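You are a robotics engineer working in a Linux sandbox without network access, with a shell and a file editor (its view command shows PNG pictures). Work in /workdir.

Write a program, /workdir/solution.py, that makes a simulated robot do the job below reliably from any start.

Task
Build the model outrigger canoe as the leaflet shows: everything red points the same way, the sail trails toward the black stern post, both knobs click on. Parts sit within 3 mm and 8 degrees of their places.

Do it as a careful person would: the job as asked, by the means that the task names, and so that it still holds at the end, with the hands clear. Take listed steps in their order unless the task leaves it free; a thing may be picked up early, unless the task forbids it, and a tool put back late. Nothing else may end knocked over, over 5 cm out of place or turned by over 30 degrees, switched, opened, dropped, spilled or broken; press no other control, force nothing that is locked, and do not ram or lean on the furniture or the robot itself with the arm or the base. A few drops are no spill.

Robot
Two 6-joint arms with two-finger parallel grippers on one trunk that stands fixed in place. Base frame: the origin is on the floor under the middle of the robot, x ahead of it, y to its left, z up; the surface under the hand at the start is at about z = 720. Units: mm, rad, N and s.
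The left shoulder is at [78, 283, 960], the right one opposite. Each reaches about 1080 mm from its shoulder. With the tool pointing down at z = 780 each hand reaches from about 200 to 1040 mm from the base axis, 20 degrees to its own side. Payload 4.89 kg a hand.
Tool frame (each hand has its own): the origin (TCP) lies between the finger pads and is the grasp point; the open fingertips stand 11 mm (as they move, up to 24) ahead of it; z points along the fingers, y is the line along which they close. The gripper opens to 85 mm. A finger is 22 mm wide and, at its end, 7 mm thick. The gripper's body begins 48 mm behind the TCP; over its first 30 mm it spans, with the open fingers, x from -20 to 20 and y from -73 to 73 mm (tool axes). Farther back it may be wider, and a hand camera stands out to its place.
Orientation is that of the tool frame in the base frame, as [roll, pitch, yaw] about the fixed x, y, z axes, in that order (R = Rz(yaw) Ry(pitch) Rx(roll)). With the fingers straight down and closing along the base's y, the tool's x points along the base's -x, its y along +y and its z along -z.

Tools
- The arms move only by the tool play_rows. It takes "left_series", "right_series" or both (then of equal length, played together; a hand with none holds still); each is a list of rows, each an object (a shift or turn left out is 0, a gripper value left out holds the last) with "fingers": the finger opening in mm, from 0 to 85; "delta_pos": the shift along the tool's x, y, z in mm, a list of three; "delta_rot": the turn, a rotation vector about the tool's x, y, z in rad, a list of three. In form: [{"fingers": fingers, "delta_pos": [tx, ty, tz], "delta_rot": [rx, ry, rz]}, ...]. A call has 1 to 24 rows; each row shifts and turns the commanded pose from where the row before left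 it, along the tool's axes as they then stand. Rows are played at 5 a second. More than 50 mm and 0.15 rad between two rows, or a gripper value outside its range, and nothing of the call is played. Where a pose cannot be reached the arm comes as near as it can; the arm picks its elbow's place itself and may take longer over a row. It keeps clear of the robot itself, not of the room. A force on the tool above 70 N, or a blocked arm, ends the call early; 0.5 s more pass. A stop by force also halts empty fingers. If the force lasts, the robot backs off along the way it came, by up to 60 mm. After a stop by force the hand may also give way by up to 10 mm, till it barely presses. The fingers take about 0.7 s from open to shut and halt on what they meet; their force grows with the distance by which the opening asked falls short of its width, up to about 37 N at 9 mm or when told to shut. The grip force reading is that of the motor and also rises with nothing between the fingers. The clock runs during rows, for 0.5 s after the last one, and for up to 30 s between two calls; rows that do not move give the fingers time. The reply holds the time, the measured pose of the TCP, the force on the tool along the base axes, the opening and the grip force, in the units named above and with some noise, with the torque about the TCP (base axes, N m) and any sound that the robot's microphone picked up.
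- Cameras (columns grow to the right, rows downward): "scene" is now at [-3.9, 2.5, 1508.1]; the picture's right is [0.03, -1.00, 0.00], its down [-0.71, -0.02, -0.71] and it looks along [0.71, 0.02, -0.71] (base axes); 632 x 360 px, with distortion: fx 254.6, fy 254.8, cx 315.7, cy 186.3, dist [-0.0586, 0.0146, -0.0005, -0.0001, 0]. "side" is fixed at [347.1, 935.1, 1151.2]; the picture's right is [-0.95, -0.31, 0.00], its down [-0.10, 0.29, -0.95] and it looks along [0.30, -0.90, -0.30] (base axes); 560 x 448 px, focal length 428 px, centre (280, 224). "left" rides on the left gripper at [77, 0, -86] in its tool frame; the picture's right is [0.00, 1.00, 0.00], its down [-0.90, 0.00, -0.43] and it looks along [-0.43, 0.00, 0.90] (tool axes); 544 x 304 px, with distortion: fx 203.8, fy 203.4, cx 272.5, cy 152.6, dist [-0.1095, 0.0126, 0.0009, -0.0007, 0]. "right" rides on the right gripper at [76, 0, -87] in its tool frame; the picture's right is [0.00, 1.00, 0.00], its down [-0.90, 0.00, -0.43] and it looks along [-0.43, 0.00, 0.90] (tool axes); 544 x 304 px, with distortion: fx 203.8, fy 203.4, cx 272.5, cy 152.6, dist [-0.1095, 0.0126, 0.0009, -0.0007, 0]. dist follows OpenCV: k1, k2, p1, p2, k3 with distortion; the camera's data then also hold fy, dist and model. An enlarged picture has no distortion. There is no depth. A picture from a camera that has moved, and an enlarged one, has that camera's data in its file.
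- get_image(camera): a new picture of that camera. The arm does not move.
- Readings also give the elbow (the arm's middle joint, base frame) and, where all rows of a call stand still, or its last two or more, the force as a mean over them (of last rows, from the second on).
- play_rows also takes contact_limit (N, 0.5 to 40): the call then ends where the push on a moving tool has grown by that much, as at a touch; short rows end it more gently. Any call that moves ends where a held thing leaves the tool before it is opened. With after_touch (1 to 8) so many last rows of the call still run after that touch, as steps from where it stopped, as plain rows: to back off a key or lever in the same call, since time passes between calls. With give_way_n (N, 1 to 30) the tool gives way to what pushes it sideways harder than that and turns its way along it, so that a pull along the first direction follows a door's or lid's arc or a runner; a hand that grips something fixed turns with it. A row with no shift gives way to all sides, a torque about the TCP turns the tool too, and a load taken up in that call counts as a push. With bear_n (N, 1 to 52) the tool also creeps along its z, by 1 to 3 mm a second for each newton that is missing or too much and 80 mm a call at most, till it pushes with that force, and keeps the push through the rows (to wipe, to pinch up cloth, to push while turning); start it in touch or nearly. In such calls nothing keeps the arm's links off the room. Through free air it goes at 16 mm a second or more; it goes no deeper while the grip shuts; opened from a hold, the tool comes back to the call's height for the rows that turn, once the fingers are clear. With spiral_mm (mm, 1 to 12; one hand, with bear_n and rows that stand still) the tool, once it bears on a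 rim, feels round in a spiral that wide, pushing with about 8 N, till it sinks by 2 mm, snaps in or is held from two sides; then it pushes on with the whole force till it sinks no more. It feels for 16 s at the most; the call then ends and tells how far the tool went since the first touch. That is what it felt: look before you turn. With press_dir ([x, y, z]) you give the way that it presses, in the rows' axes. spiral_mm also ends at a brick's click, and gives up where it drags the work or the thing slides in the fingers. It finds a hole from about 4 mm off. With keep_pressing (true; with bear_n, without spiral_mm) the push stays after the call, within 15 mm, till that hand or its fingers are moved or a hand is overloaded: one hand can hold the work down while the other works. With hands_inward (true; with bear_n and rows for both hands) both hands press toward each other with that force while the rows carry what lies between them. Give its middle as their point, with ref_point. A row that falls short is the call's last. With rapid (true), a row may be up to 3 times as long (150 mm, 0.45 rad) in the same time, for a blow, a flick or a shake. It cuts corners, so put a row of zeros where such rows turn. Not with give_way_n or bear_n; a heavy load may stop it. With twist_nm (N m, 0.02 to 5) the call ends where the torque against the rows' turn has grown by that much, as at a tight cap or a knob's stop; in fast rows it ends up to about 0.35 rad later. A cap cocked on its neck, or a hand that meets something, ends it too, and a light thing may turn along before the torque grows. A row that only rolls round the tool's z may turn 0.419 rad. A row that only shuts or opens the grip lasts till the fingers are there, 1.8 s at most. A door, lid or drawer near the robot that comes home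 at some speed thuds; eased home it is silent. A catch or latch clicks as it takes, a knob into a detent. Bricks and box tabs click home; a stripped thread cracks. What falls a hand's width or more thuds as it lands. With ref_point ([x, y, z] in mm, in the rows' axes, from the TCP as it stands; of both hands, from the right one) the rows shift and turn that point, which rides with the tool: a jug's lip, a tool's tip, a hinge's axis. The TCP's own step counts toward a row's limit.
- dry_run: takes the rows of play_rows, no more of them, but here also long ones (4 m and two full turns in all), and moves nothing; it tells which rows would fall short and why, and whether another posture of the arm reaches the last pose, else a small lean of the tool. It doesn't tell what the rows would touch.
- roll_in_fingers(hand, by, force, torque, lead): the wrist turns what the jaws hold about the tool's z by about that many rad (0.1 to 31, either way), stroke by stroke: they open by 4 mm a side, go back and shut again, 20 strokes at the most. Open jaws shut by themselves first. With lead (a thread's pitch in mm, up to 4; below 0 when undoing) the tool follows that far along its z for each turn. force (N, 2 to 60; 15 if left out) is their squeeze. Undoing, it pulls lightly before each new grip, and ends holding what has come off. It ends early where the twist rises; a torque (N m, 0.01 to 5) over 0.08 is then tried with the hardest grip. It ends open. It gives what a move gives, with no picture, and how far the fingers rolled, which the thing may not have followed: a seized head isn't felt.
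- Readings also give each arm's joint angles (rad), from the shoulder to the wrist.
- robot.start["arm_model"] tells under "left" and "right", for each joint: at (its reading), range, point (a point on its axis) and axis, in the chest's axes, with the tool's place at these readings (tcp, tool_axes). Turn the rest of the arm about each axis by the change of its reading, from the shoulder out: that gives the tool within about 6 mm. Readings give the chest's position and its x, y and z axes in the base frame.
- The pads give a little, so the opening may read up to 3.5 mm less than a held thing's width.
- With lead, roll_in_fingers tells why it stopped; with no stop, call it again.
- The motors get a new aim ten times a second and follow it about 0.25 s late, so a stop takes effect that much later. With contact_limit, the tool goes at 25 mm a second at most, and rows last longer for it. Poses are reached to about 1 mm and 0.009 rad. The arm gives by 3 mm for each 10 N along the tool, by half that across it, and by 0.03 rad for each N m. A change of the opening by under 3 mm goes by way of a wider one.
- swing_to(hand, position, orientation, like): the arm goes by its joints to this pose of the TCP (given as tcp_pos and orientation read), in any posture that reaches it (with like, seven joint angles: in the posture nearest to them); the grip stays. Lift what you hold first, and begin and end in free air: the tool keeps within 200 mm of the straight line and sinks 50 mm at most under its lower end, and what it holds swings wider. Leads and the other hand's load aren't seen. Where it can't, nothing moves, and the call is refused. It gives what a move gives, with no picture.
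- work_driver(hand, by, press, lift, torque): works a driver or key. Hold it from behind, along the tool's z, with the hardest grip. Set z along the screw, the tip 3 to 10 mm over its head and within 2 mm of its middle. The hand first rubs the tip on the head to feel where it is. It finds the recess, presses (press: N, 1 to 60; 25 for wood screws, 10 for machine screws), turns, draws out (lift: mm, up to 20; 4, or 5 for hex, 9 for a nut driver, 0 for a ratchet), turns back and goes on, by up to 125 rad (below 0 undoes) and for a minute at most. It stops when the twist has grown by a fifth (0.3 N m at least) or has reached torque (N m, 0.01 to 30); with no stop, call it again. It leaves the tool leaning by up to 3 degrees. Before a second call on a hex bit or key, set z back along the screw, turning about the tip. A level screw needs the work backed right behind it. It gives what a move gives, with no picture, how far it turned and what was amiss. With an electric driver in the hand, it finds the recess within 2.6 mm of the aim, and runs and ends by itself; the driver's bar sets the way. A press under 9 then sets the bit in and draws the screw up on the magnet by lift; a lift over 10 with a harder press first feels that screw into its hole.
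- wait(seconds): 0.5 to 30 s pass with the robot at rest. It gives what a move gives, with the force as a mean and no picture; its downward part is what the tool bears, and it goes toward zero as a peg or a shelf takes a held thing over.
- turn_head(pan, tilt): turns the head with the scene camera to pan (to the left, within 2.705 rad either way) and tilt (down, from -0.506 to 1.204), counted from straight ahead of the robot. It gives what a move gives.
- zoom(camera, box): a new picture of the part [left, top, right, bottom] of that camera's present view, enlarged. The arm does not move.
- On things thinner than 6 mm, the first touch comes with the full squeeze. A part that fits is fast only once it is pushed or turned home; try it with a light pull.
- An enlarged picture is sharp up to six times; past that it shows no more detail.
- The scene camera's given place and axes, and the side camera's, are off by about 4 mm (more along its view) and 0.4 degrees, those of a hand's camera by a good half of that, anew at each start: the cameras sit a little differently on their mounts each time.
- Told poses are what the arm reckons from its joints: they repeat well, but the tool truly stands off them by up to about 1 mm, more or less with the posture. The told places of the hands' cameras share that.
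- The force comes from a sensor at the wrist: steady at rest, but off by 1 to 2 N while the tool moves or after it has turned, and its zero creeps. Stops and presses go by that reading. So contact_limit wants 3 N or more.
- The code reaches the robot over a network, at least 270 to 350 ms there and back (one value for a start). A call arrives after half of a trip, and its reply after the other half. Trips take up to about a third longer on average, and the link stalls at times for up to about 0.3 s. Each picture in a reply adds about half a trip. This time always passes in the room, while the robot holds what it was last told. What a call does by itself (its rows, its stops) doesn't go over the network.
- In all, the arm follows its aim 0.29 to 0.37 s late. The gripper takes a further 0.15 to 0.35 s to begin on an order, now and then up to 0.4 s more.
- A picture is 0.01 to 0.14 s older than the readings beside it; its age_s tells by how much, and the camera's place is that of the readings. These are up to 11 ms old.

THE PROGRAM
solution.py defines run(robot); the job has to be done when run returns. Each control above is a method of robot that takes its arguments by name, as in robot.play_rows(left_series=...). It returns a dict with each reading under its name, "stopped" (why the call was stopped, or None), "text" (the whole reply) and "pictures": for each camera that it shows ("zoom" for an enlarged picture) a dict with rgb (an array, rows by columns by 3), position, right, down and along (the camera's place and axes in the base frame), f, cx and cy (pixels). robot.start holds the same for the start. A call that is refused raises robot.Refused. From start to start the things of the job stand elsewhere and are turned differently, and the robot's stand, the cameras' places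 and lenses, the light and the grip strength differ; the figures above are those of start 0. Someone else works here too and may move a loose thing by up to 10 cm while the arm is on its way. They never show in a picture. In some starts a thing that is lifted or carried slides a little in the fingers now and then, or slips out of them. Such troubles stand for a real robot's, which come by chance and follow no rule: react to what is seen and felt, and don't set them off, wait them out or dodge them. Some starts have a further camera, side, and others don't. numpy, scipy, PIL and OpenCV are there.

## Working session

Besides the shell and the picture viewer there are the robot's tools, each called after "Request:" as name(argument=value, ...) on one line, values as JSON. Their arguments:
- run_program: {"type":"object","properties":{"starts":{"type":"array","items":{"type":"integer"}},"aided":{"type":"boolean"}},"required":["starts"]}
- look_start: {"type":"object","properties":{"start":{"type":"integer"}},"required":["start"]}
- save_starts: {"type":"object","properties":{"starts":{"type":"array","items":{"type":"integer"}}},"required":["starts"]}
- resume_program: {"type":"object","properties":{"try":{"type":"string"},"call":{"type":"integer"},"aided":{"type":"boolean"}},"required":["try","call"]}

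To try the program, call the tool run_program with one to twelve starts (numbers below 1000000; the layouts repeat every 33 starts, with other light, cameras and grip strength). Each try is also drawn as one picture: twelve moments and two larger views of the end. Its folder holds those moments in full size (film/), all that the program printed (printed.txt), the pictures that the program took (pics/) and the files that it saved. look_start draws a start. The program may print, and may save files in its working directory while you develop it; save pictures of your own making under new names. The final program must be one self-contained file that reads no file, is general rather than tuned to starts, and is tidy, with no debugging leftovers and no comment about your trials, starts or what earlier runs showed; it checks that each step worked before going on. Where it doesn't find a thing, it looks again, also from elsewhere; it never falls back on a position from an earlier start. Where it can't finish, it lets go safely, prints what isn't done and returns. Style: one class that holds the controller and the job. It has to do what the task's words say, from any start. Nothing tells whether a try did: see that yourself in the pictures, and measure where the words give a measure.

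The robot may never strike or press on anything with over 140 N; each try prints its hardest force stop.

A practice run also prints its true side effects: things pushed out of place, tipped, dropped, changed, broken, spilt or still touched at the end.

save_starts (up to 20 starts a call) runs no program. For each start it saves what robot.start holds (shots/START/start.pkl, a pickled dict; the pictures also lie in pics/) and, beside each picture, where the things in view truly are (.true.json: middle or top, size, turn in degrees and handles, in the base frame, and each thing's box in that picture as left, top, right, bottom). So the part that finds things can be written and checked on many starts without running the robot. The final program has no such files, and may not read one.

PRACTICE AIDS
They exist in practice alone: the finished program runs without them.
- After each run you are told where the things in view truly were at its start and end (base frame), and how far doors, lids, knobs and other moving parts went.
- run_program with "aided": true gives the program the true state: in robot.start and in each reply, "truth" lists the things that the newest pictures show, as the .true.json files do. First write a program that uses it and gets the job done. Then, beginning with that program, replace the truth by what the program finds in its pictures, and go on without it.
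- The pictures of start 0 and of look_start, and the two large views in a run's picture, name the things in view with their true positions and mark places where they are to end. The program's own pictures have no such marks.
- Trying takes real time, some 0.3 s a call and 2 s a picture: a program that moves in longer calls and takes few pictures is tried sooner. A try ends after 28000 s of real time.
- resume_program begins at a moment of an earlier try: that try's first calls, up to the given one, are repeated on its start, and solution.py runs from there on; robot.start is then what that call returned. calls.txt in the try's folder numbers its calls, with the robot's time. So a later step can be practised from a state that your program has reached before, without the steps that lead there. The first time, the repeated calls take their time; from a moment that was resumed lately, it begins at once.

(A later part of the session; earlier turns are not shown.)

```bash
cd /workdir && ls && wc -l src/*.py dev/*.py && cat src/00_head.py
```

```text
data
dev
pics
runs
shots
solution.py
src
start0
   444 src/00_head.py
   177 src/10_robot.py
   161 src/20_vision.py
   391 src/21_find.py
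   437 src/30_job.py
    47 dev/base0.py
     7 dev/build.py
    97 dev/dbg.py
    10 dev/ed.py
    92 dev/geo.py
    37 dev/kin0.py
    11 dev/lay.py
    19 dev/mont.py
   100 dev/off.py
    32 dev/plan_test.py
    26 dev/rect.py
    37 dev/replay.py
     8 dev/see.py
    26 dev/t_fine.py
    10 dev/t_job.py
    13 dev/t_survey.py
    28 dev/tune.py
  2210 total
"""Builds the model outrigger canoe with two arms, in the order of the leaflet.

Colour proposes where the parts lie; fitting the edges of their shapes to the pictures confirms
and measures them. A planner picks grips that reach and keep clear of everything seen, and sets
a part down or hands it over where one grip will not do. Each part is measured in the fingers,
lined up over its pegs or hole, lowered by feel and looked at afterwards.

Units are mm, rad and N. A pose is a 4 x 4 matrix, in the base frame unless said otherwise.
"""

from functools import lru_cache
from itertools import combinations_with_replacement, product
from types import SimpleNamespace

import cv2
import numpy as np
from numpy.linalg import inv, norm
from scipy import ndimage
from scipy.sparse.csgraph import dijkstra
from scipy.spatial import ConvexHull
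from scipy.spatial.distance import cdist
from scipy.spatial.transform import Rotation

X, Y, Z = np.eye(3)
SIDE = {"left": 1, "right": -1}
OTHER = {"left": "right", "right": "left"}


# ---------------------------------------------------------------- geometry

def unit(vector):
    return vector / np.maximum(norm(vector, axis=-1, keepdims=True), 1e-9)


def frame(shift=(0, 0, 0), turn=(0, 0, 0)):
    pose = np.eye(4)
    pose[:3, :3] = cv2.Rodrigues(np.array(turn, float))[0]
    pose[:3, 3] = shift
    return pose


def axes_frame(origin, y, z):
    """The pose with this z axis whose y axis comes nearest to y."""
    pose = frame(origin)
    x = unit(np.cross(y, z))
    pose[:3, :3] = np.c_[x, np.cross(unit(z), x), unit(z)]
    return pose


def apply(pose, points):
    return np.asarray(points, float) @ pose[:3, :3].T + pose[:3, 3]


def turn_of(pose):
    return Rotation.from_matrix(pose[:3, :3]).as_rotvec()


def spins(count):
    return [frame(turn=Z * 2 * np.pi * k / count) for k in range(count)]


def solid(colour, points):
    """A convex piece of a shape, with its face planes and its edges."""
    points = np.array(points, float)
    hull = ConvexHull(points)
    planes, face = np.unique(hull.equations.round(5), axis=0, return_inverse=True)
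    face = face.ravel()
    links = np.array([(corners[k - 1], corners[k - 2], face[i], face[near[k]])
                      for i, (corners, near) in enumerate(zip(hull.simplices, hull.neighbors))
                      for k in range(3) if face[i] < face[near[k]]])
    bend = (planes[links[:, 2], :3] * planes[links[:, 3], :3]).sum(1)
    return SimpleNamespace(colour=colour, points=points[hull.vertices], planes=planes,
                           edges=points[links[:, :2]], faces=links[:, 2:], sharp=bend < 0.55,
                           low=points.min(0), high=points.max(0))


def box(colour, xs, ys, zs):
    return solid(colour, list(product(xs, ys, zs)))


def rounded_box(colour, middle, halves, radius):
    corner = np.array(halves) - radius + radius * unit(np.array(list(product((0.0, 1.0), repeat=3))))
    return solid(colour, np.concatenate([middle + corner * signs for signs in product((1, -1), repeat=3)]))


def plate(colour, outline, ys):
    return solid(colour, [(x, y, z) for x, z in outline for y in ys])


def lathe(colour, profile, x=0, y=0):
    angles = np.arange(20) * np.pi / 10
    return solid(colour, [(x + r * np.cos(a), y + r * np.sin(a), z)
                          for r, z in profile for a in angles])


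def peg(x, y, z, radius, height):
    shoulder = z + height - np.sign(height) * 0.6 * radius
    return lathe(PALE, [(radius, z), (radius, shoulder), (0.68 * radius, z + height)], x, y)


def hole(x, y, zs, radius):
    return lathe(BLACK, [(radius, zs[0] - 0.03), (radius, zs[1] + 0.03)], x, y)


def recess(xs, ys, z):
    return box(BLACK, xs, ys, (z - 3, z + 0.03))


def boat(colour, deck, stations):
    """A hull, the same fore and aft, from (x, half beam, keel height) at its stations."""
    return solid(colour, [(fore * x, side * beam * share, keel + (deck - keel) * level)
                          for x, beam, keel in stations for fore in (1, -1) for side in (1, -1)
                          for share, level in ((1, 1), (0.97, 0.5), (0.7, 0))])


def spar(start, end, radius):
    across = np.cross(unit(np.array([end[0] - start[0], 0.0, end[1] - start[1]])), Y)
    return solid(BROWN, [np.array([x, 0, z]) + radius * (across * np.cos(a) + Y * np.sin(a))
                         for x, z in (start, end) for a in np.arange(12) * np.pi / 6])


def tenon(colour):
    return solid(colour, [*product((-8, 8), (-3, 3), (0, -10.6)),
                          *product((-6.9, 6.9), (-1.9, 1.9), [-12])])


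def corners_of(shape):
    return np.concatenate([piece.points for piece in shape])


def middle_of(shape):
    corners = corners_of(shape)
    return (corners.min(0) + corners.max(0)) / 2


def fingertip(width):
    """How far the fingertips stand ahead of the TCP at this opening."""
    return np.sqrt(57.5 ** 2 - (width / 2 - 5.6) ** 2) - 33.0


@lru_cache(maxsize=None)
def finger_shape(width):
    """The two pads, followed by a generous outline of the links that carry them."""
    tip, half = fingertip(width), width / 2
    arc = [(side * (6 + 5 * np.cos(a)), tip - 5 + 5 * np.sin(a))
           for a in np.linspace(0, np.pi / 2, 6) for side in (1, -1)]
    outline = arc + [(11, tip - 37), (-11, tip - 37)]
    shape = [plate(PAD, outline, (side * (half + 0.1), side * (half + 6.7))) for side in (1, -1)]
    for side in (1, -1):
        links = [(half, tip - 36), (half + 33, tip - 42), (72, -80), (4, -80), (half, tip - 50)]
        shape += [box(UNSEEN, (-8, 8), (side * (half + 6), side * (half + 16)), (tip - 40, tip - 14)),
                  solid(UNSEEN, [(x, side * y, z) for y, z in links for x in (-21, 21)])]
    return shape + [box(UNSEEN, (-21, 21), (-40, 40), (-80, -47))]


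# ---------------------------------------------------------------- the kit

TABLE, PALE, RED, BROWN, DARK, BLACK, PAD, PAPER, UNSEEN = range(9)
# Lightness, yellowness and redness of each of these, counted from the table's.
TINT = np.array([(0, 0, 0), (0.2, 0.38, 0.13), (-0.7, 0.6, 1.4), (-1.2, 0.5, 0.55), (-1.3, -0.12, 0.1),
                 (-2.4, -0.1, 0), (-1.6, -0.15, 0), (0.1, -0.1, 0), (0, 0, 0)])

# The canoe's frame: x toward the bow, y away from the float, z up from the table.
DECK, CHOCK, FLOAT_Y, BOOM_X, SLOT_X, MAST_X, SEAT_X = 68, 24, -115, 70, 150, 26, -26
MAST_FOOT, SAIL_FOOT = 43, 117
HULL = [
    boat(BROWN, DECK, [(0, 26, 21), (60, 25.1, 21), (120, 19.9, 23), (164, 11.1, 33), (190, 3.5, 50)]),
    box(DARK, (-125, 125), (-145, 45), (0, 12)),
    solid(RED, [(x, y, z) for x, y in ((125.5, -16), (125.5, 16), (137.5, 0)) for z in (DECK - 1, DECK + 0.1)]),
    recess((-59, 11), (-19, 19), DECK), recess((41, 59), (-19, 19), DECK),
    hole(MAST_X, 0, (DECK - 3, DECK), 5.25),
    *[piece for end in (1, -1) for piece in (
        recess((end * 83, end * 121), (-12, 12), DECK),
        recess((end * SLOT_X - 8.3, end * SLOT_X + 8.3), (-3.3, 3.3), DECK),
        box(DARK, (end * BOOM_X - 8, end * BOOM_X + 8), (FLOAT_Y - 11, FLOAT_Y + 11), (9, CHOCK)),
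        peg(end * BOOM_X, 0, DECK, 3, 21), peg(end * BOOM_X, FLOAT_Y, CHOCK, 3, 8),
        peg(SEAT_X, end * 22.5, DECK, 2, 11))]]
BLOCK = [box(DARK, (-65, 65), (-135, 135), (0, 22)), recess((-38.5, -21.5), (-8.6, -1.4), 22),
         hole(-35, -110, (19, 22), 3.7), hole(35, -110, (19, 22), 3.7),
         hole(0, -60, (19, 22), 5.6), peg(40, 110, 22, 4.6, 30)]
IN_BLOCK = [("mast", (0, -60, 5)), ("stern post", (30, 50, 22)), ("sail", (40, 110, 22)),
            ("prow board", (-30, -5, 22)), ("strut", (-35, -110, 33)), ("strut", (35, -110, 33))]
LEAN = frame(turn=X * -0.474)
LEAFLET = [plate(PAPER, [(-210, 0), (210, 0), (210, 2), (-210, 2)], (3, 193)),
           *[solid(colour, apply(LEAN, list(product(*spans)))) for colour, *spans in (
               (PAPER, (-210, 210), (0, 3), (0, 297)), (BLACK, (92, 164), (-0.1, 2), (14, 76)),
               *[(DARK, (-201, 201), (-0.1, 2), (z - 0.5, z + 0.5)) for z in (9, 94, 179, 264)],
               *[(DARK, (x - 0.5, x + 0.5), (-0.1, 2), (94, 264)) for x in (-201, -100, 0, 100, 201)])]]
RACK = [box(BLACK, (-55, 55), (-110, 110), (0, 24))]
FIXTURES = {"hull": HULL, "block": BLOCK, "leaflet": LEAFLET, "rack": RACK}
WORK_AREA = np.array([(-478, -430), (560, 352)])
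# Room that is left to the railing behind the table and to the kit that the rack belongs to.
KEEP_OUT = {"hull": [box(UNSEEN, (-900, 1400), (385, 600), (0, 450))],
            "rack": [box(UNSEEN, (-50, 170), (-105, 105), (0, 75)),
                     box(UNSEEN, (85, 180), (-140, 140), (0, 30)),
                     box(UNSEEN, (175, 800), (-140, 440), (0, 210)),
                     box(UNSEEN, (80, 800), (150, 440), (0, 270))]}

SAIL_CURVE = [(-8, 24), (-44, 34), (-74, 70), (-86, 122), (-81, 178), (-65, 228)]
SHAPES = {
    "float": [boat(PALE, 22, [(0, 12.6, 0), (40, 12.2, 0), (80, 10, 0), (110, 6.2, 3), (135, 2, 11)]),
              solid(RED, [(x, y, z) for x, y in ((85, -8.8), (85, 8.8), (130, 0)) for z in (21, 22.1)]),
              hole(-90, 0, (0, 22), 3.25), hole(50, 0, (0, 22), 3.25)],
    "strut": [lathe(BROWN, [(7.5, -11), (7.5, 11)]),
              peg(0, 0, 10, 3, 13), peg(0, 0, -10, 3, -13)],
    "boom": [box(PALE, (-7, 7), (-77.5, 77.5), (-5, 5)),
             *[piece for end in (1, -1) for piece in (
                 box(BROWN, (-7.1, 7.1), (end * 35.8, end * 44.8), (-5.1, 5.1)),
                 hole(0, end * 57.5, (-5, 5), 3.4))]],
    "knob": [lathe(BROWN, [(9.5, 0), (9.5, 14.5), (8, 15.8), (2, 17)]), hole(0, 0, (0, 3), 3.3)],
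    "seat": [box(PALE, (-15, 15), (-31, 31), (-4.5, 4.5)),
             hole(0, -22.5, (-4.5, 4.5), 2.6), hole(0, 22.5, (-4.5, 4.5), 2.6)],
    "stern post": [plate(BLACK, [(-30, 0), (12.5, 0), (14, 10), (-12, 30), (-36, 30)], (-5.3, 5.3)),
                   plate(BLACK, [(-36, 30), (-12, 30), (-26, 75), (-40, 75)], (-4.8, 4.8)),
                   rounded_box(BLACK, (-33, 0, 80), (11, 7, 6), 3), tenon(PALE)],
    "prow board": [plate(RED, [(-14, 0), (36, 0), (62, 14), (62, 18), (-14, 13)], (-6, 6)),
                   lathe(RED, [(5.2, 12), (5.7, 16), (4.8, 22)]),
                   lathe(RED, [(4.8, 22), (6.3, 27), (6.3, 31), (5, 33)]), tenon(PALE)],
    "mast": [lathe(PALE, [(3.8, 0), (5.1, 2.3), (5.1, 102.7), (3.8, 105)])],
    "sail": [lathe(BROWN, [(9, 0), (9, 33), (6.5, 38.5)]), spar((0, 38), (0, 210), 3.3),
             *[spar(a, b, 2.2) for a, b in zip(SAIL_CURVE, SAIL_CURVE[1:])],
             plate(PALE, [(0, 41), *SAIL_CURVE[1:5], (0, 200)], (-0.5, 0.5))],
}


def kind_of(name, count, same, rests, floor, depth, holds):
    """A kind of part.

    same: the turns that leave it as it is; rests: the turns in which it can lie on a table;
    floor: the height on it that fingers must stay above when it is in place; depth: how far it
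    slides home; holds: (closing axis, width, middle, half sizes, demerit) of faces to grip.
    """
    shape, resting = SHAPES[name], []
    for turn in rests:
        pose = frame(turn=turn) @ frame(-middle_of(shape))
        resting.append(frame(-Z * apply(pose, corners_of(shape))[:, 2].min()) @ pose)
    return SimpleNamespace(name=name, count=count, shape=shape, same=np.array(same), rests=resting,
                           usual=1 if name in ("float", "boom", "seat", "knob") else 2,
                           floor=floor, depth=depth, holds=holds)


LEVEL, QUARTER, HALF = np.zeros(3), np.pi / 2, np.pi
EITHER_END = [spin @ frame(turn=turn) for turn in (LEVEL, X * HALF) for spin in spins(24)]
KINDS = {kind.name: kind for kind in (
    kind_of("float", 1, spins(1), [LEVEL, X * 1.5, X * -1.5, X * HALF], 0, 8,
            [(Y, width, (x, 0, 16), (11, 6), demerit) for x, width, demerit in (
                (-10, 25, 0), (-50, 24, 0.7), (40, 24, 0.7), (-85, 20, 2.5), (85, 20, 2.5))]
            + [(Z, 22, (-10, 0, 11), (11, 8), 0.5)]),
    kind_of("strut", 2, EITHER_END, [LEVEL, Y * QUARTER], -11, 12, [(Y, 15, (0, 0, 0), (2, 10), 0)]),
    kind_of("boom", 2, spins(2), [LEVEL, Y * QUARTER], -5, 21,
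            [(X, 14, (0, y, 0), (11, 5), abs(y) / 40) for y in (0, -24, 24, -60, 60)]
            + [(Z, 10, (0, 0, 0), (7, 11), 0.5)]),
    kind_of("knob", 2, spins(24), [LEVEL, Y * QUARTER, X * HALF], 0, 11,
            [(Y, 19, (0, 0, 7), (2, 6.5), 0)]),
    kind_of("seat", 1, spins(2), [LEVEL, Y * QUARTER], -4.5, 11,
            [(X, 30, (0, y, 0), (11, 4.5), abs(y) / 20) for y in (0, -19, 19)]
            + [(Y, 62, (0, 0, 0), (11, 4.5), 0.3), (Z, 9, (0, 0, 0), (15, 11), 1)]),
    kind_of("stern post", 1, spins(1), [X * QUARTER, X * -QUARTER], 0, 12,
            [(Y, 14, (-33, 0, 80), (10, 5), 0.2), (Y, 12, (-10, 0, 12), (14, 10), 0),
             (X, 22, (-33, 0, 80), (6, 5), 1)]),
    kind_of("prow board", 1, spins(1), [X * QUARTER, X * -QUARTER, Y * 0.39, (3.12, 0, -0.4)], 0, 12,
            [(Y, 12, (20, 0, 8), (11, 7), 0), (X, 76, (24, 0, 12), (6, 6), 1),
             (Z, 15.5, (23, 0, 7.7), (10, 6), 1.2)]),
    kind_of("mast", 1, [frame(Z * 52.5) @ turn @ frame(Z * -52.5) for turn in EITHER_END],
            [Y * QUARTER], 40, DECK - MAST_FOOT, [(Y, 10, (0, 0, 90), (2, 12), 0)]),
    kind_of("sail", 1, spins(1), [X * 1.6, X * -1.6], 0, MAST_FOOT + 105 - SAIL_FOOT,
            [(spin[:3, 0], 18, (0, 0, 18), (2, 14), 0) for spin in spins(24)[:12]]
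            + [(Y, 6.6, (0, 0, 199), (2, 10), 2)]))}

STEPS = [("float", (20, FLOAT_Y, CHOCK)),
         *[("strut", (x, FLOAT_Y, DECK - 11)) for x in (BOOM_X, -BOOM_X)],
         *[("boom", (x, FLOAT_Y / 2, DECK + 5)) for x in (-BOOM_X, BOOM_X)],
         *[("knob", (x, 0, DECK + 10)) for x in (-BOOM_X, BOOM_X)],
         ("seat", (SEAT_X, 0, DECK + 4.5)),
         ("prow board", (SLOT_X, 0, DECK)), ("stern post", (-SLOT_X, 0, DECK)),
         ("mast", (MAST_X, 0, MAST_FOOT)), ("sail", (MAST_X, 0, SAIL_FOOT))]


# ---------------------------------------------------------------- the arms

UPPER_ARM, FOREARM, WRIST_ASIDE, WRIST_AHEAD, TOOL_LENGTH = 425, 392, 134, 100, 242
JOINT_LOW = np.array([-1.5, -0.35, 0.2, 0.6, 0.3, -2.98])
JOINT_HIGH = np.array([1.3, 1.85, 2.7, 4.6, 2.84, 2.98])
JOINT_COST = np.array([2.2, 2.2, 1.5, 1, 1, 0.8])
ROOMY = 14      # a gap that counts as wide
BACK_OFF = 40   # how far a hand stands back from a grip, along its fingers
LIFT = 45       # how far a part is lifted before it is carried
HOVER = 30      # how far above its pegs or hole it arrives
SURE = 0.5      # the belief above which a sighting counts as sure
SQUEEZE = 14    # how much narrower than a part the fingers are told to shut
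DETOUR = 7      # how awkward it is to change grips, or to turn a part by gripping it


def arm_root(hand):
    return np.array([60.0, 420 * SIDE[hand], 960])


def arm_frames(hand, joints):
    """The tool poses for rows of joint angles, and balls (centres, radii) around the links."""
    side = SIDE[hand]
    pan, lift, elbow, pitch, lean, roll = np.atleast_2d(joints).T[:, :, None]
    out = X * np.cos(pan) - Y * side * np.sin(pan)
    across = np.cross(Z, out)
    root = arm_root(hand) + 0 * out
    bend = root + UPPER_ARM * (out * np.sin(lift) + Z * np.cos(lift))
    cuff = bend + FOREARM * (out * np.sin(lift + elbow) + Z * np.cos(lift + elbow))
    ahead = out * np.cos(lift + elbow - pitch) - Z * np.sin(lift + elbow - pitch)
    aside = -side * across * WRIST_ASIDE
    wrist = cuff + aside + WRIST_AHEAD * ahead
    z = np.cross(across, ahead) * np.sin(lean) - side * across * np.cos(lean)
    x = side * np.cross(z, ahead) * np.sin(roll) - ahead * np.cos(roll)
    tools = np.tile(np.eye(4), (len(z), 1, 1))
    tools[:, :3] = np.stack([x, np.cross(z, x), z, wrist + TOOL_LENGTH * z], 2)
    links = [(root + aside, bend + aside, 6, 80), (bend + aside, bend, 3, 80), (bend, cuff, 10, 60),
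             (cuff - 0.15 * aside, cuff + aside, 5, 56), (cuff + aside - 20 * ahead, wrist, 4, 55),
             (wrist - 20 * z, wrist + 85 * z, 4, 53)]
    centres = np.concatenate([np.linspace(a, b, count, axis=1) for a, b, count, _ in links], 1)
    return tools, centres, np.concatenate([[radius] * count for _, _, count, radius in links])


def joints_for(hand, tools):
    """The elbow-up joint angles for tool poses, and whether they lie within the joints' range."""
    side, tools = SIDE[hand], np.reshape(tools, (-1, 4, 4))
    x, z = tools[:, :3, 0], tools[:, :3, 2]
    wrist = tools[:, :3, 3] - TOOL_LENGTH * z - arm_root(hand)
    heading = np.arctan2(wrist[:, 1], wrist[:, 0]) + side * np.arcsin(
        WRIST_ASIDE / np.maximum(norm(wrist[:, :2], axis=1), WRIST_ASIDE))
    out = np.c_[np.cos(heading), np.sin(heading), 0 * heading]
    across = np.cross(Z, out)
    ahead = unit(np.cross(z, across))
    cuff = wrist - WRIST_AHEAD * ahead
    far, high = (cuff * out).sum(1), cuff[:, 2]
    elbow = np.arccos(np.clip((far ** 2 + high ** 2 - UPPER_ARM ** 2 - FOREARM ** 2)
                              / (2 * UPPER_ARM * FOREARM), -1, 1))
    lift = np.arctan2(far, high) - np.arctan2(FOREARM * np.sin(elbow), UPPER_ARM + FOREARM * np.cos(elbow))
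    joints = np.c_[-side * heading, lift, elbow,
                   lift + elbow + np.arctan2(ahead[:, 2], (ahead * out).sum(1)),
                   np.arccos(np.clip(-side * (z * across).sum(1), -1, 1)),
                   np.arctan2(side * (x * np.cross(z, ahead)).sum(1), -(x * ahead).sum(1))]
    return joints, ((joints > JOINT_LOW) & (joints < JOINT_HIGH)).all(1)


@lru_cache(maxsize=None)
def hand_balls(width):
    """Balls (x, y, z, radius) around the gripper and its camera, with a margin, in the tool frame."""
    tip, half = fingertip(width), width / 2
    finger = [(x, half + y, tip - 0.5, 1.5) for x in (-10.5, 10.5) for y in (0.5, 6.3)]
    finger += [(x, half + 3.4, tip - back, 4.6) for x in (-7.6, 0, 7.6) for back in (3.6, 10, 17, 24, 32)]
    finger += [(0, half + 8, tip - back, 9) for back in (23, 33)]
    finger += [(x, half + y, tip - back, 12) for x in (-6, 6) for y, back in ((11, 45), (24, 51))]
    finger += [(x, (half + 21) / 2, (tip - 122) / 2, 13) for x in (-12, 12)]
    finger += [(0, half / 2 + 41, tip - 68, 16), (0, 58, -64 - half / 2, 17)]
    body = [(0, y, -68, 25) for y in (-18, 0, 18)]
    body += [(0, 0, -105, 47), (0, 0, -135, 49), (-45, 0, -100, 28), (55, 0, -112, 15), (82, 0, -98, 27)]
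    return np.r_[finger, np.array(finger) * (1, -1, 1, 1), body]


@lru_cache(maxsize=None)
def part_balls(name):
    """Balls (x, y, z, radius) that cover a part."""
    balls = []
    for piece in SHAPES[name]:
        counts = np.ceil((piece.high - piece.low) / 15).astype(int)
        cell = (piece.high - piece.low) / counts
        centres = piece.low + (np.array(list(np.ndindex(*counts))) + 0.5) * cell
        outside = (centres @ piece.planes[:, :3].T + piece.planes[:, 3]).max(1)
        balls += [(*centre, norm(cell) / 2) for centre in centres[outside < norm(cell) / 2]]
    return np.array(balls)


def carried(tools, balls):
    """Where tool-frame balls are at each of these tool poses."""
    return balls[:, :3] @ tools[:, :3, :3].transpose(0, 2, 1) + tools[:, None, :3, 3]


def gap_to_bodies(centres, radii, bodies, gaps):
    """Narrows each gap to the distance between its set of balls and the (shape, pose) bodies."""
    gaps, count = np.minimum(gaps, ROOMY), centres.shape[1]
    live = np.flatnonzero(gaps > -ROOMY)
    points, radii, owner = centres[live].reshape(-1, 3), np.tile(radii, len(live)), np.repeat(live, count)
    for shape, pose in bodies:
        corners, near = apply(pose, corners_of(shape)), np.arange(len(points))
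        for axis in (2, 1, 0):
            low, high = corners[:, axis].min(), corners[:, axis].max()
            near = near[abs(points[near, axis] - (low + high) / 2) < (high - low) / 2 + radii[near] + ROOMY]
        if not len(near):
            continue
        local = apply(inv(pose), points[near])
        for piece in shape:
            rough = norm(local - np.clip(local, piece.low, piece.high), axis=1)
            close = np.flatnonzero(rough - radii[near] < gaps[owner[near]])
            exact = (local[close] @ piece.planes[:, :3].T + piece.planes[:, 3]).max(1)
            np.minimum.at(gaps, owner[near[close]], np.maximum(rough[close], exact) - radii[near[close]])
    return gaps


def gap_to_balls(centres, radii, others, other_radii):
    gaps = (cdist(centres.reshape(-1, 3), others) - other_radii).min(1)
    return (gaps.reshape(centres.shape[:2]) - radii).min(1)


def opening_for(width):
    return min(float(width) + 10, 85.0)


@lru_cache(maxsize=None)
def grips_of(name):
    """Ways to grip a part: tool poses in its frame, widths, demerits, and which are square-on.

    For each direction of approach, the pads are placed to cover the most of the faces while
    they keep above one or two of the surfaces that the part may lie or be mounted on.
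    """
    kind, grips = KINDS[name], {}
    floors = np.array([rest[2] for rest in kind.rests] + [(0, 0, 1, -kind.floor)])
    shifts = np.array(list(product(np.arange(-12, 12.1, 1.5), np.arange(-6, 14.1, 0.5))))
    for number, (axis, width, middle, (half_a, half_b), demerit) in enumerate(kind.holds):
        a, b = (X, Y) if axis[2] else (np.cross(Z, axis), Z)
        face = np.array([u * half_a * a + v * half_b * b for u, v in product(np.linspace(-1, 1, 9), repeat=2)])
        options = []
        for degrees in range(0, 360, 10):
            ahead = a * np.sin(np.radians(degrees)) - b * np.cos(np.radians(degrees))
            aside = np.cross(axis, ahead)
            behind = shifts[:, 1:] - face @ ahead
            inside = np.clip(np.minimum(11 - abs(face @ aside - shifts[:, :1]), behind) / 2 + 0.5, 0, 1)
            cover = (inside * np.clip((22 - behind) / 4, -1, 1)).mean(1) - shifts ** 2 @ (0.003, 0.0002)
            tips = middle + shifts[:, :1] * aside + shifts[:, 1:] * ahead
            sweep = 11 * abs(floors[:, :3] @ aside) + (opening_for(width) / 2 + 7) * abs(floors[:, :3] @ axis)
            above = (tips @ floors[:, :3].T + floors[:, 3] - sweep > 1.7) & (floors[:, :3] @ ahead < -0.1)
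            above = np.c_[above, np.full(len(tips), degrees % 90 == 0)]
            for i, j in combinations_with_replacement(range(above.shape[1]), 2):
                allowed = cover * (above[:, i] & above[:, j])
                options.append((allowed.max(), degrees, allowed.argmax(), tips[allowed.argmax()], ahead))
        for (cover, degrees, index, tip, ahead), flip in product(options, (1, -1)):
            if cover > 0.14:
                pose = axes_frame(tip - fingertip(width) * ahead, flip * axis, ahead)
                grips[number, degrees, index, flip] = (
                    pose, width, demerit + 4 * (1 - cover) ** 2, degrees % 30 == 0)
    poses, widths, demerits, plain = map(np.array, zip(*grips.values()))
    free = np.ones(len(poses), bool)
    for width, back in product(set(widths), (0, 12, 25)):
        rows, balls = widths == width, hand_balls(opening_for(width))
        free[rows] &= gap_to_bodies(carried(poses[rows] @ frame(-Z * back), balls), balls[:, 3],
                                    [(kind.shape, np.eye(4))], np.ones(rows.sum())) > 0
    return SimpleNamespace(poses=poses[free], widths=widths[free], demerits=demerits[free], plain=plain[free])
```

```bash
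cd /workdir && cat src/10_robot.py src/20_vision.py
```

```text
class CanoeBuilder:
    """Controls the robot and does the job. A step that goes wrong raises RuntimeError."""

    def __init__(self, robot):
        self.robot, self.state = robot, robot.start
        self.random = np.random.default_rng(0)
        self.lenses = dict(robot.start["pictures"])
        self.aim = {hand: self.tool(hand) for hand in SIDE}
        self.mount = {hand: inv(self.tool(hand)) @ self.told_pose(self.lenses[hand]) for hand in SIDE}
        self.trim = np.eye(4)   # how the head's camera stands off its told place
        self.table = 720.0
        self.heard = ""
        self.busy = "right"     # the hand that moved last
        self.fixtures = {}      # name: pose
        self.loose = []         # parts seen lying about: kind, pose, belief
        self.built = {}         # number of the step: part
        self.held = None        # hand, kind, grip (the tool's pose in the part's frame), width

    # ------------------------------------------------------------ moving

    def tool(self, hand):
        turn = Rotation.from_euler("xyz", self.state[hand + "_orientation"])
        return frame(self.state[hand + "_tcp_pos"], turn.as_rotvec())

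    def joints(self, hand):
        return np.delete(self.state[hand + "_joint angles"], 2)

    def opening(self, hand):
        return float(self.state[hand + "_grip_width"])

    def play(self, hand, rows, **options):
        """Plays rows; False if the robot stopped them."""
        self.busy = hand
        for first in range(0, len(rows), 24):
            self.state = self.robot.play_rows(**{hand + "_series": rows[first:first + 24]}, **options)
            self.heard += str(self.state.get("heard", ""))
            if self.state["stopped"]:
                self.aim[hand] = self.tool(hand)
                return False
        return True

    def follow(self, hand, poses, **options):
        rows = []
        for pose in poses:
            step = inv(self.aim[hand]) @ pose
            rows.append({"delta_pos": step[:3, 3].tolist(), "delta_rot": turn_of(step).tolist()})
            self.aim[hand] = pose
        return self.play(hand, rows, **options)

    def line(self, start, goal, stride):
        step = inv(start) @ goal
        count = int(max(norm(step[:3, 3]) / stride, norm(turn_of(step)) / 0.14)) + 1
        return [start @ frame(step[:3, 3] * share, turn_of(step) * share)
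                for share in np.arange(1, count + 1) / count]

    def glide(self, hand, goal, stride=15):
        """Moves straight through free air and comes to rest."""
        if not self.follow(hand, self.line(self.aim[hand], goal, stride) + [goal]):
            raise RuntimeError(f"the {hand} hand was {self.state['stopped']}")

    def feel(self, hand, goal, stride, limit):
        """Moves straight until something pushes back; tells whether it did."""
        way = unit(goal[:3, 3] - self.aim[hand][:3, 3])
        if self.follow(hand, self.line(self.aim[hand], goal, stride), contact_limit=limit):
            return False
        if "row's line" in self.state["stopped"]:
            self.aim[hand] = frame(way * (way @ (self.tool(hand) - goal)[:3, 3])) @ goal
        return True

    def set_fingers(self, hand, width):
        self.play(hand, [{"fingers": float(width)}, {}])

    def bodies(self, without=None):
        parts = [part for part in (*self.loose, *self.built.values()) if part is not without]
        return ([(FIXTURES[name], pose) for name, pose in self.fixtures.items() if name != without]
                + [(part.kind.shape, part.pose) for part in parts])

    def keep_out(self):
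        return [(KEEP_OUT[name], pose) for name, pose in self.fixtures.items() if name in KEEP_OUT]

    def arm_balls(self, hand, joints, balls):
        tools, centres, radii = arm_frames(hand, joints)
        return np.concatenate([centres, carried(tools, balls)], 1), np.r_[radii, balls[:, 3]]

    def load_balls(self, hand):
        """Balls around the gripper as it is now and around what it holds."""
        balls = hand_balls(round(self.opening(hand)))
        if self.held and self.held.hand == hand:
            load = part_balls(self.held.kind.name)
            return np.r_[balls, np.c_[apply(inv(self.held.grip), load[:, :3]), load[:, 3]]]
        return balls

    def room(self, hand, joints, balls, without=None):
        """The gap between the arm, in each of these postures, and the things on the table."""
        centres, radii = self.arm_balls(hand, joints, balls)
        over_table = (centres[..., 2] - radii).min(1) - self.table - 36
        return gap_to_bodies(centres, radii, self.bodies(without) + self.keep_out(), over_table)

    def find_path(self, hand, goal):
        """Postures that lead from the present one to the goal without touching anything."""
        start, balls = joints_for(hand, self.aim[hand])[0][0], self.load_balls(hand)
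        other, other_radii = self.arm_balls(OTHER[hand], self.joints(OTHER[hand]), self.load_balls(OTHER[hand]))

        def gaps(joints):
            apart = gap_to_balls(*self.arm_balls(hand, joints, balls), other[0], other_radii)
            return np.minimum(self.room(hand, joints, balls), apart - 10)

        ends = np.array([start, goal])
        end_gaps = gaps(ends)

        def free(joints):
            away = cdist(joints * JOINT_COST, ends * JOINT_COST)
            return gaps(joints) > np.minimum((end_gaps + 30 * away).min(1), ROOMY) - 1.5

        def between(a, b):
            return np.linspace(a, b, int(norm((b - a) * JOINT_COST) / 0.04) + 2)

        if free(between(start, goal)).all():
            return ends
        for scatter, count in ((0.25, 40), (0.5, 80), (0.9, 120)):
            share = np.clip(self.random.uniform(-0.6, 1.6, (count, 1)), 0, 1)
            nodes = start + share * (goal - start) + (
                self.random.normal(size=(count, 6)) * self.random.uniform(0, scatter, (count, 1)) / JOINT_COST)
            nodes[:, 1] -= self.random.uniform(0, 0.2 + scatter / 2, count)
            nodes = np.clip(nodes, JOINT_LOW, JOINT_HIGH)
            nodes = np.r_[ends, nodes[free(nodes)]]
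            lengths, cleared = cdist(nodes * JOINT_COST, nodes * JOINT_COST) + 0.1, set()
            for _ in range(150):
                previous = dijkstra(lengths, indices=1, return_predecessors=True)[1]
                path = [0]
                while previous[path[-1]] >= 0:
                    path.append(previous[path[-1]])
                if len(path) == 1:
                    break
                for a, b in zip(path, path[1:]):
                    if (a, b) not in cleared and not free(between(nodes[a], nodes[b])).all():
                        lengths[a, b] = lengths[b, a] = np.inf
                        break
                    cleared.add((a, b))
                else:
                    return nodes[path]
        raise RuntimeError(f"no free way for the {hand} arm")

    def travel(self, hand, goal):
        """Takes the hand to a pose by a free way and lets it come to rest."""
        joints, reachable = joints_for(hand, goal)
        if not reachable[0]:
            raise RuntimeError(f"the {hand} arm does not reach")
        path, poses = self.find_path(hand, joints[0]), [self.aim[hand]]
        for a, b in zip(path, path[1:]):
            fine = np.linspace(0, 1, 60)
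            tools = arm_frames(hand, a + fine[:, None] * (b - a))[0]
            turns = Rotation.from_matrix(tools[:, :3, :3])
            effort = np.r_[0, np.cumsum(np.maximum(norm(np.diff(tools[:, :3, 3], axis=0), axis=1) / 44,
                                                   (turns[:-1].inv() * turns[1:]).magnitude() / 0.135))]
            pace = np.r_[0.4, np.ones(int(effort[-1] + 0.2)), 0.4]
            shares = np.interp(np.cumsum(pace) / pace.sum() * effort[-1], effort, fine)
            for pose in arm_frames(hand, a + shares[:, None] * (b - a))[0]:
                poses += self.line(poses[-1], pose, 49)
        if not self.follow(hand, poses[1:] + [goal]):
            raise RuntimeError(f"the {hand} hand was {self.state['stopped']}")
        miss = inv(goal) @ self.tool(hand)
        if norm(miss[:3, 3]) > 4 or norm(turn_of(miss)) > 0.04:
            self.aim[hand] = self.tool(hand)
            raise RuntimeError(f"the {hand} hand fell short")
        self.aim[hand] = goal @ frame(0.3 * miss[:3, 3], 0.3 * turn_of(miss))

    def park(self, hand):
        """Takes the hand out to its side, clear of the work and of the head's view."""
        side = SIDE[hand]
        rest = axes_frame((500, 600 * side, self.table + 270), (-0.4 * side, 1, 0), -Z)
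        if norm(self.aim[hand][:3, 3] - rest[:3, 3]) > 20:
            joints = joints_for(hand, rest)[0]
            joints[0, 5] = np.clip(self.joints(hand)[5], -2, 2)
            self.travel(hand, arm_frames(hand, joints)[0][0])

    # ------------------------------------------------------------ pictures

    @staticmethod
    def make_view(picture, pose, blinds=()):
        """A picture as lightness, yellowness and redness, with its camera and what hides it."""
        level = cv2.GaussianBlur(picture["rgb"].astype(np.float32), (0, 0), 0.7) / 255
        red, green, blue = cv2.split(np.log((level + 0.06) / (1.2 - level)))
        tint = cv2.merge([(red + green + blue) / 3, (red + green) / 2 - blue, red - green])
        return SimpleNamespace(level=level, tint=tint, pose=pose, f=picture["f"], votes=None, known=None,
                               centre=np.array([picture["cx"], picture["cy"]]) - 0.5,
                               size=np.array(tint.shape[1::-1]), blinds=list(blinds))

    @staticmethod
    def project(view, points):
        local = (points - view.pose[:3, 3]) @ view.pose[:3, :3]
        return local[..., :2] / np.maximum(local[..., 2:], 1) * view.f + view.centre

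    @staticmethod
    def rays(view, pixels):
        local = np.c_[(pixels - view.centre) / view.f, np.ones(len(pixels))]
        return unit(local @ view.pose[:3, :3].T)

    def on_level(self, view, pixels, height):
        eye, rays = view.pose[:3, 3], self.rays(view, np.atleast_2d(pixels))
        return eye + rays * (height - eye[2]) / np.minimum(rays[:, 2:], -0.01)

    def trace(self, view, pixels, bodies):
        """Distance, colour and normal of what these pixels should show of (shape, pose) bodies."""
        rays = self.rays(view, pixels)
        depth, colour = np.full(len(rays), 1e5), np.full(len(rays), TABLE)
        normal = np.tile(Z, (len(rays), 1))
        for shape, pose in bodies:
            eye, local = apply(inv(pose), view.pose[:3, 3]), rays @ pose[:3, :3]
            for piece in shape:
                drawn = self.project(view, apply(pose, piece.points))
                near = np.flatnonzero(((pixels > drawn.min(0)) & (pixels < drawn.max(0))).all(1))
                if not len(near):
                    continue
                slope = local[near] @ piece.planes[:, :3].T + 1e-12
                reach = -(piece.planes[:, :3] @ eye + piece.planes[:, 3] + 0.005) / slope
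                entries = np.where(slope < 0, reach, 0)
                entry = entries.max(1)
                hit = (entry < np.where(slope > 0, reach, 1e9).min(1)) & (entry < depth[near])
                depth[near[hit]], colour[near[hit]] = entry[hit], piece.colour
                normal[near[hit]] = piece.planes[entries[hit].argmax(1), :3] @ pose[:3, :3].T
        return depth, colour, normal

    def outline(self, view, shape, pose, others):
        """Points along the shape's edges that this view should show, with the colours beside."""
        eye = np.r_[apply(inv(pose), view.pose[:3, 3]), 1]
        edges = []
        for piece in shape:
            first, second = (piece.planes @ eye > 0)[piece.faces].T
            edges.append(piece.edges[(first != second) | (first & piece.sharp)])
        edges = apply(pose, np.concatenate(edges))
        along = np.diff(self.project(view, edges), axis=1)[:, 0]
        lengths = np.minimum(norm(along, axis=1), 1500) + 1e-6
        ends = np.cumsum(lengths)
        ticks = np.arange(0.5, ends[-1], np.clip(ends[-1] / 300, 1, 3))
        edge = np.searchsorted(ends, ticks)
        share = ((ends[edge] - ticks) / lengths[edge])[:, None]
        points = edges[edge, 0] * share + edges[edge, 1] * (1 - share)
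        pixels = self.project(view, points)
        keep = np.flatnonzero(((pixels > 4) & (pixels < view.size - 5)).all(1))
        keep = keep[::len(keep) // 900 + 1]
        points, pixels, across = points[keep], pixels[keep], unit(along[edge[keep]][:, ::-1] * (1, -1))
        probes = np.concatenate([pixels, pixels - across, pixels + across])
        depth, colour, normal = (np.split(found, 3) for found in self.trace(
            view, probes, [(shape, pose), *others, *view.blinds]))
        crease = ((normal[1] * normal[2]).sum(1) < 0.6) | (abs(depth[1] - depth[2]) > 8)
        keep = ((depth[0] > norm(points - view.pose[:3, 3], axis=1) - 0.4)
                & ((colour[1] != colour[2]) | crease) & (colour[1] != UNSEEN) & (colour[2] != UNSEEN))
        return points[keep], pixels[keep], across[keep], colour[1][keep], colour[2][keep]

    def edge_evidence(self, view, shape, pose, others, pivot, reach):
        """For each edge point: how it moves with the pose, and where across it edges are seen.

        The offsets run from -reach to reach pixels, in half pixels.
        """
        points, pixels, across, before, after = self.outline(view, shape, pose, others)
        if not len(points):
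            return None
        offsets = np.arange(-2 * reach - 6, 2 * reach + 7) / 2
        line = pixels[:, None] + offsets[:, None] * across[:, None]
        sideways = 1.2 * across[:, None, ::-1] * (1, -1)

        def sample(image, shift):
            return cv2.remap(image, (line + shift).astype(np.float32), None, cv2.INTER_LINEAR,
                             borderMode=cv2.BORDER_REPLICATE)

        strips = [sample(view.level, shift) for shift in (-sideways, 0, sideways)]
        level = sum(strips) / 3
        slope = norm(ndimage.gaussian_filter1d(level, 1.2, axis=1, order=1), axis=2) * 2
        skew = norm(strips[2] - strips[0], axis=2) / 2.4
        left, mid, right = slope[:, 5:-7], slope[:, 6:-6], slope[:, 7:-5]
        strength = np.tanh(slope / (0.012 + 0.03 * level.mean(2))) * slope ** 2 / (
            slope ** 2 + 2 * skew ** 2 + 1e-9)
        tint = sample(view.tint, 0)
        expected = (TINT[after] - TINT[before]) * (0.3, 1, 1)
        step = (tint[:, 10:-2] - tint[:, 2:-10]) * (0.3, 1, 1)
        agreement = np.einsum("nkc,nc->nk", step, expected) / (
            (expected ** 2).sum(1, keepdims=True) + 0.1)
        peaks = ((mid >= left) & (mid > right)) * strength[:, 6:-6] * np.clip(0.5 + 1.5 * agreement, 0, 1)
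        places = offsets[6:-6] + np.clip((right - left) / (2 * mid - left - right + 1e-9), -1, 1) / 4
        arms = points - pivot[:3, 3]
        motions = [*pivot[:3, :3].T, *(np.cross(axis, arms) for axis in pivot[:3, :3].T)]
        lever = np.stack([((self.project(view, points + 1e-3 * motion) - pixels) * across).sum(1) * 1e3
                          for motion in motions], 1)
        return lever, peaks, places, np.where(before == after, 0.5, 1.0)

    def best_shift(self, lever, peaks, spread):
        """The change of pose, within about twice the spread, that lays most points on edges."""
        rows = np.arange(0, len(peaks), len(peaks) // 350 + 1)
        lever, peaks = lever[rows] * spread, peaks[rows]
        middle, index = peaks.shape[1] // 2, np.arange(len(rows))
        width = 2 * np.sqrt((lever ** 2).sum(1).mean())
        leaders, scale = np.zeros((1, 6)), 1.2
        while scale == 1.2 or scale * width > 1.2:
            blur = max(scale * width / 7, 1.5)
            field = ndimage.gaussian_filter1d(
                ndimage.maximum_filter1d(peaks, 2 * int(blur) + 1, axis=1), blur / 1.5, axis=1)
            field[:, [0, -1]] = 0
            tries = leaders[self.random.integers(len(leaders), size=2500)]
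            tries = np.r_[leaders, tries + scale * self.random.normal(size=tries.shape)]
            cells = np.clip(np.rint(2 * tries @ lever.T).astype(int) + middle, 0, 2 * middle)
            merit = field[index, cells].mean(1) - 0.004 * (tries ** 2).sum(1)
            leaders, scale = tries[np.argsort(-merit)[:12]], scale * 0.35
        return leaders[0] * spread

    def fit(self, views, shape, pose, spread, others=(), pivot=None):
        """Moves the pose until the shape's edges lie on those in the views.

        spread holds the pose's uncertainty along and about the pivot's axes. The result gives
        the pose, the share of the edge points that were found and how many were looked for.
        """
        spread = np.array(spread, float)
        pivot = frame(apply(pose, middle_of(shape))) if pivot is None else pivot
        radius = norm(apply(pose, corners_of(shape)) - pivot[:3, 3], axis=1).mean()
        scale = max(view.f / norm(view.pose[:3, 3] - apply(pose, middle_of(shape))) for view in views)
        play = 2.5 * scale * np.hypot(spread[:3].max(), spread[3:].max() * radius)
        change, found = np.zeros(6), SimpleNamespace(pose=pose, support=0.0, count=0)
        for share in (1, 0.25, 0) if play > 16 else (1, 0):
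            reach = int(np.clip(play * share, 4, 110))
            evidence = [self.edge_evidence(view, shape, found.pose, others, pivot @ frame(change[:3]), reach)
                        for view in views]
            if not any(evidence):
                return SimpleNamespace(pose=pose, support=0.0, count=0)
            lever, peaks, places, worth = map(np.concatenate, zip(*filter(None, evidence)))
            step = self.best_shift(lever, peaks, spread * share) if share else np.zeros(6)
            index = np.arange(len(lever))
            for slack in (1.6, 1.2, 1.0, 1.0):
                nearness = peaks * np.exp(-0.5 * ((places - (lever @ step)[:, None]) / slack) ** 2)
                nearest = nearness.argmax(1)
                trust = nearness[index, nearest] * worth * min(1, 15 / len(lever)) / (0.07 + (0.22 * scale) ** 2)
                step = np.linalg.solve(lever.T * trust @ lever + np.diag(spread ** -2),
                                       lever.T * trust @ places[index, nearest] - change / spread ** 2)
            change += step
            found = SimpleNamespace(pose=pivot @ frame(change[:3], change[3:]) @ inv(pivot) @ pose,
                                    support=nearness.max(1).sum() / worth.sum(), count=len(lever))
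        return found
```

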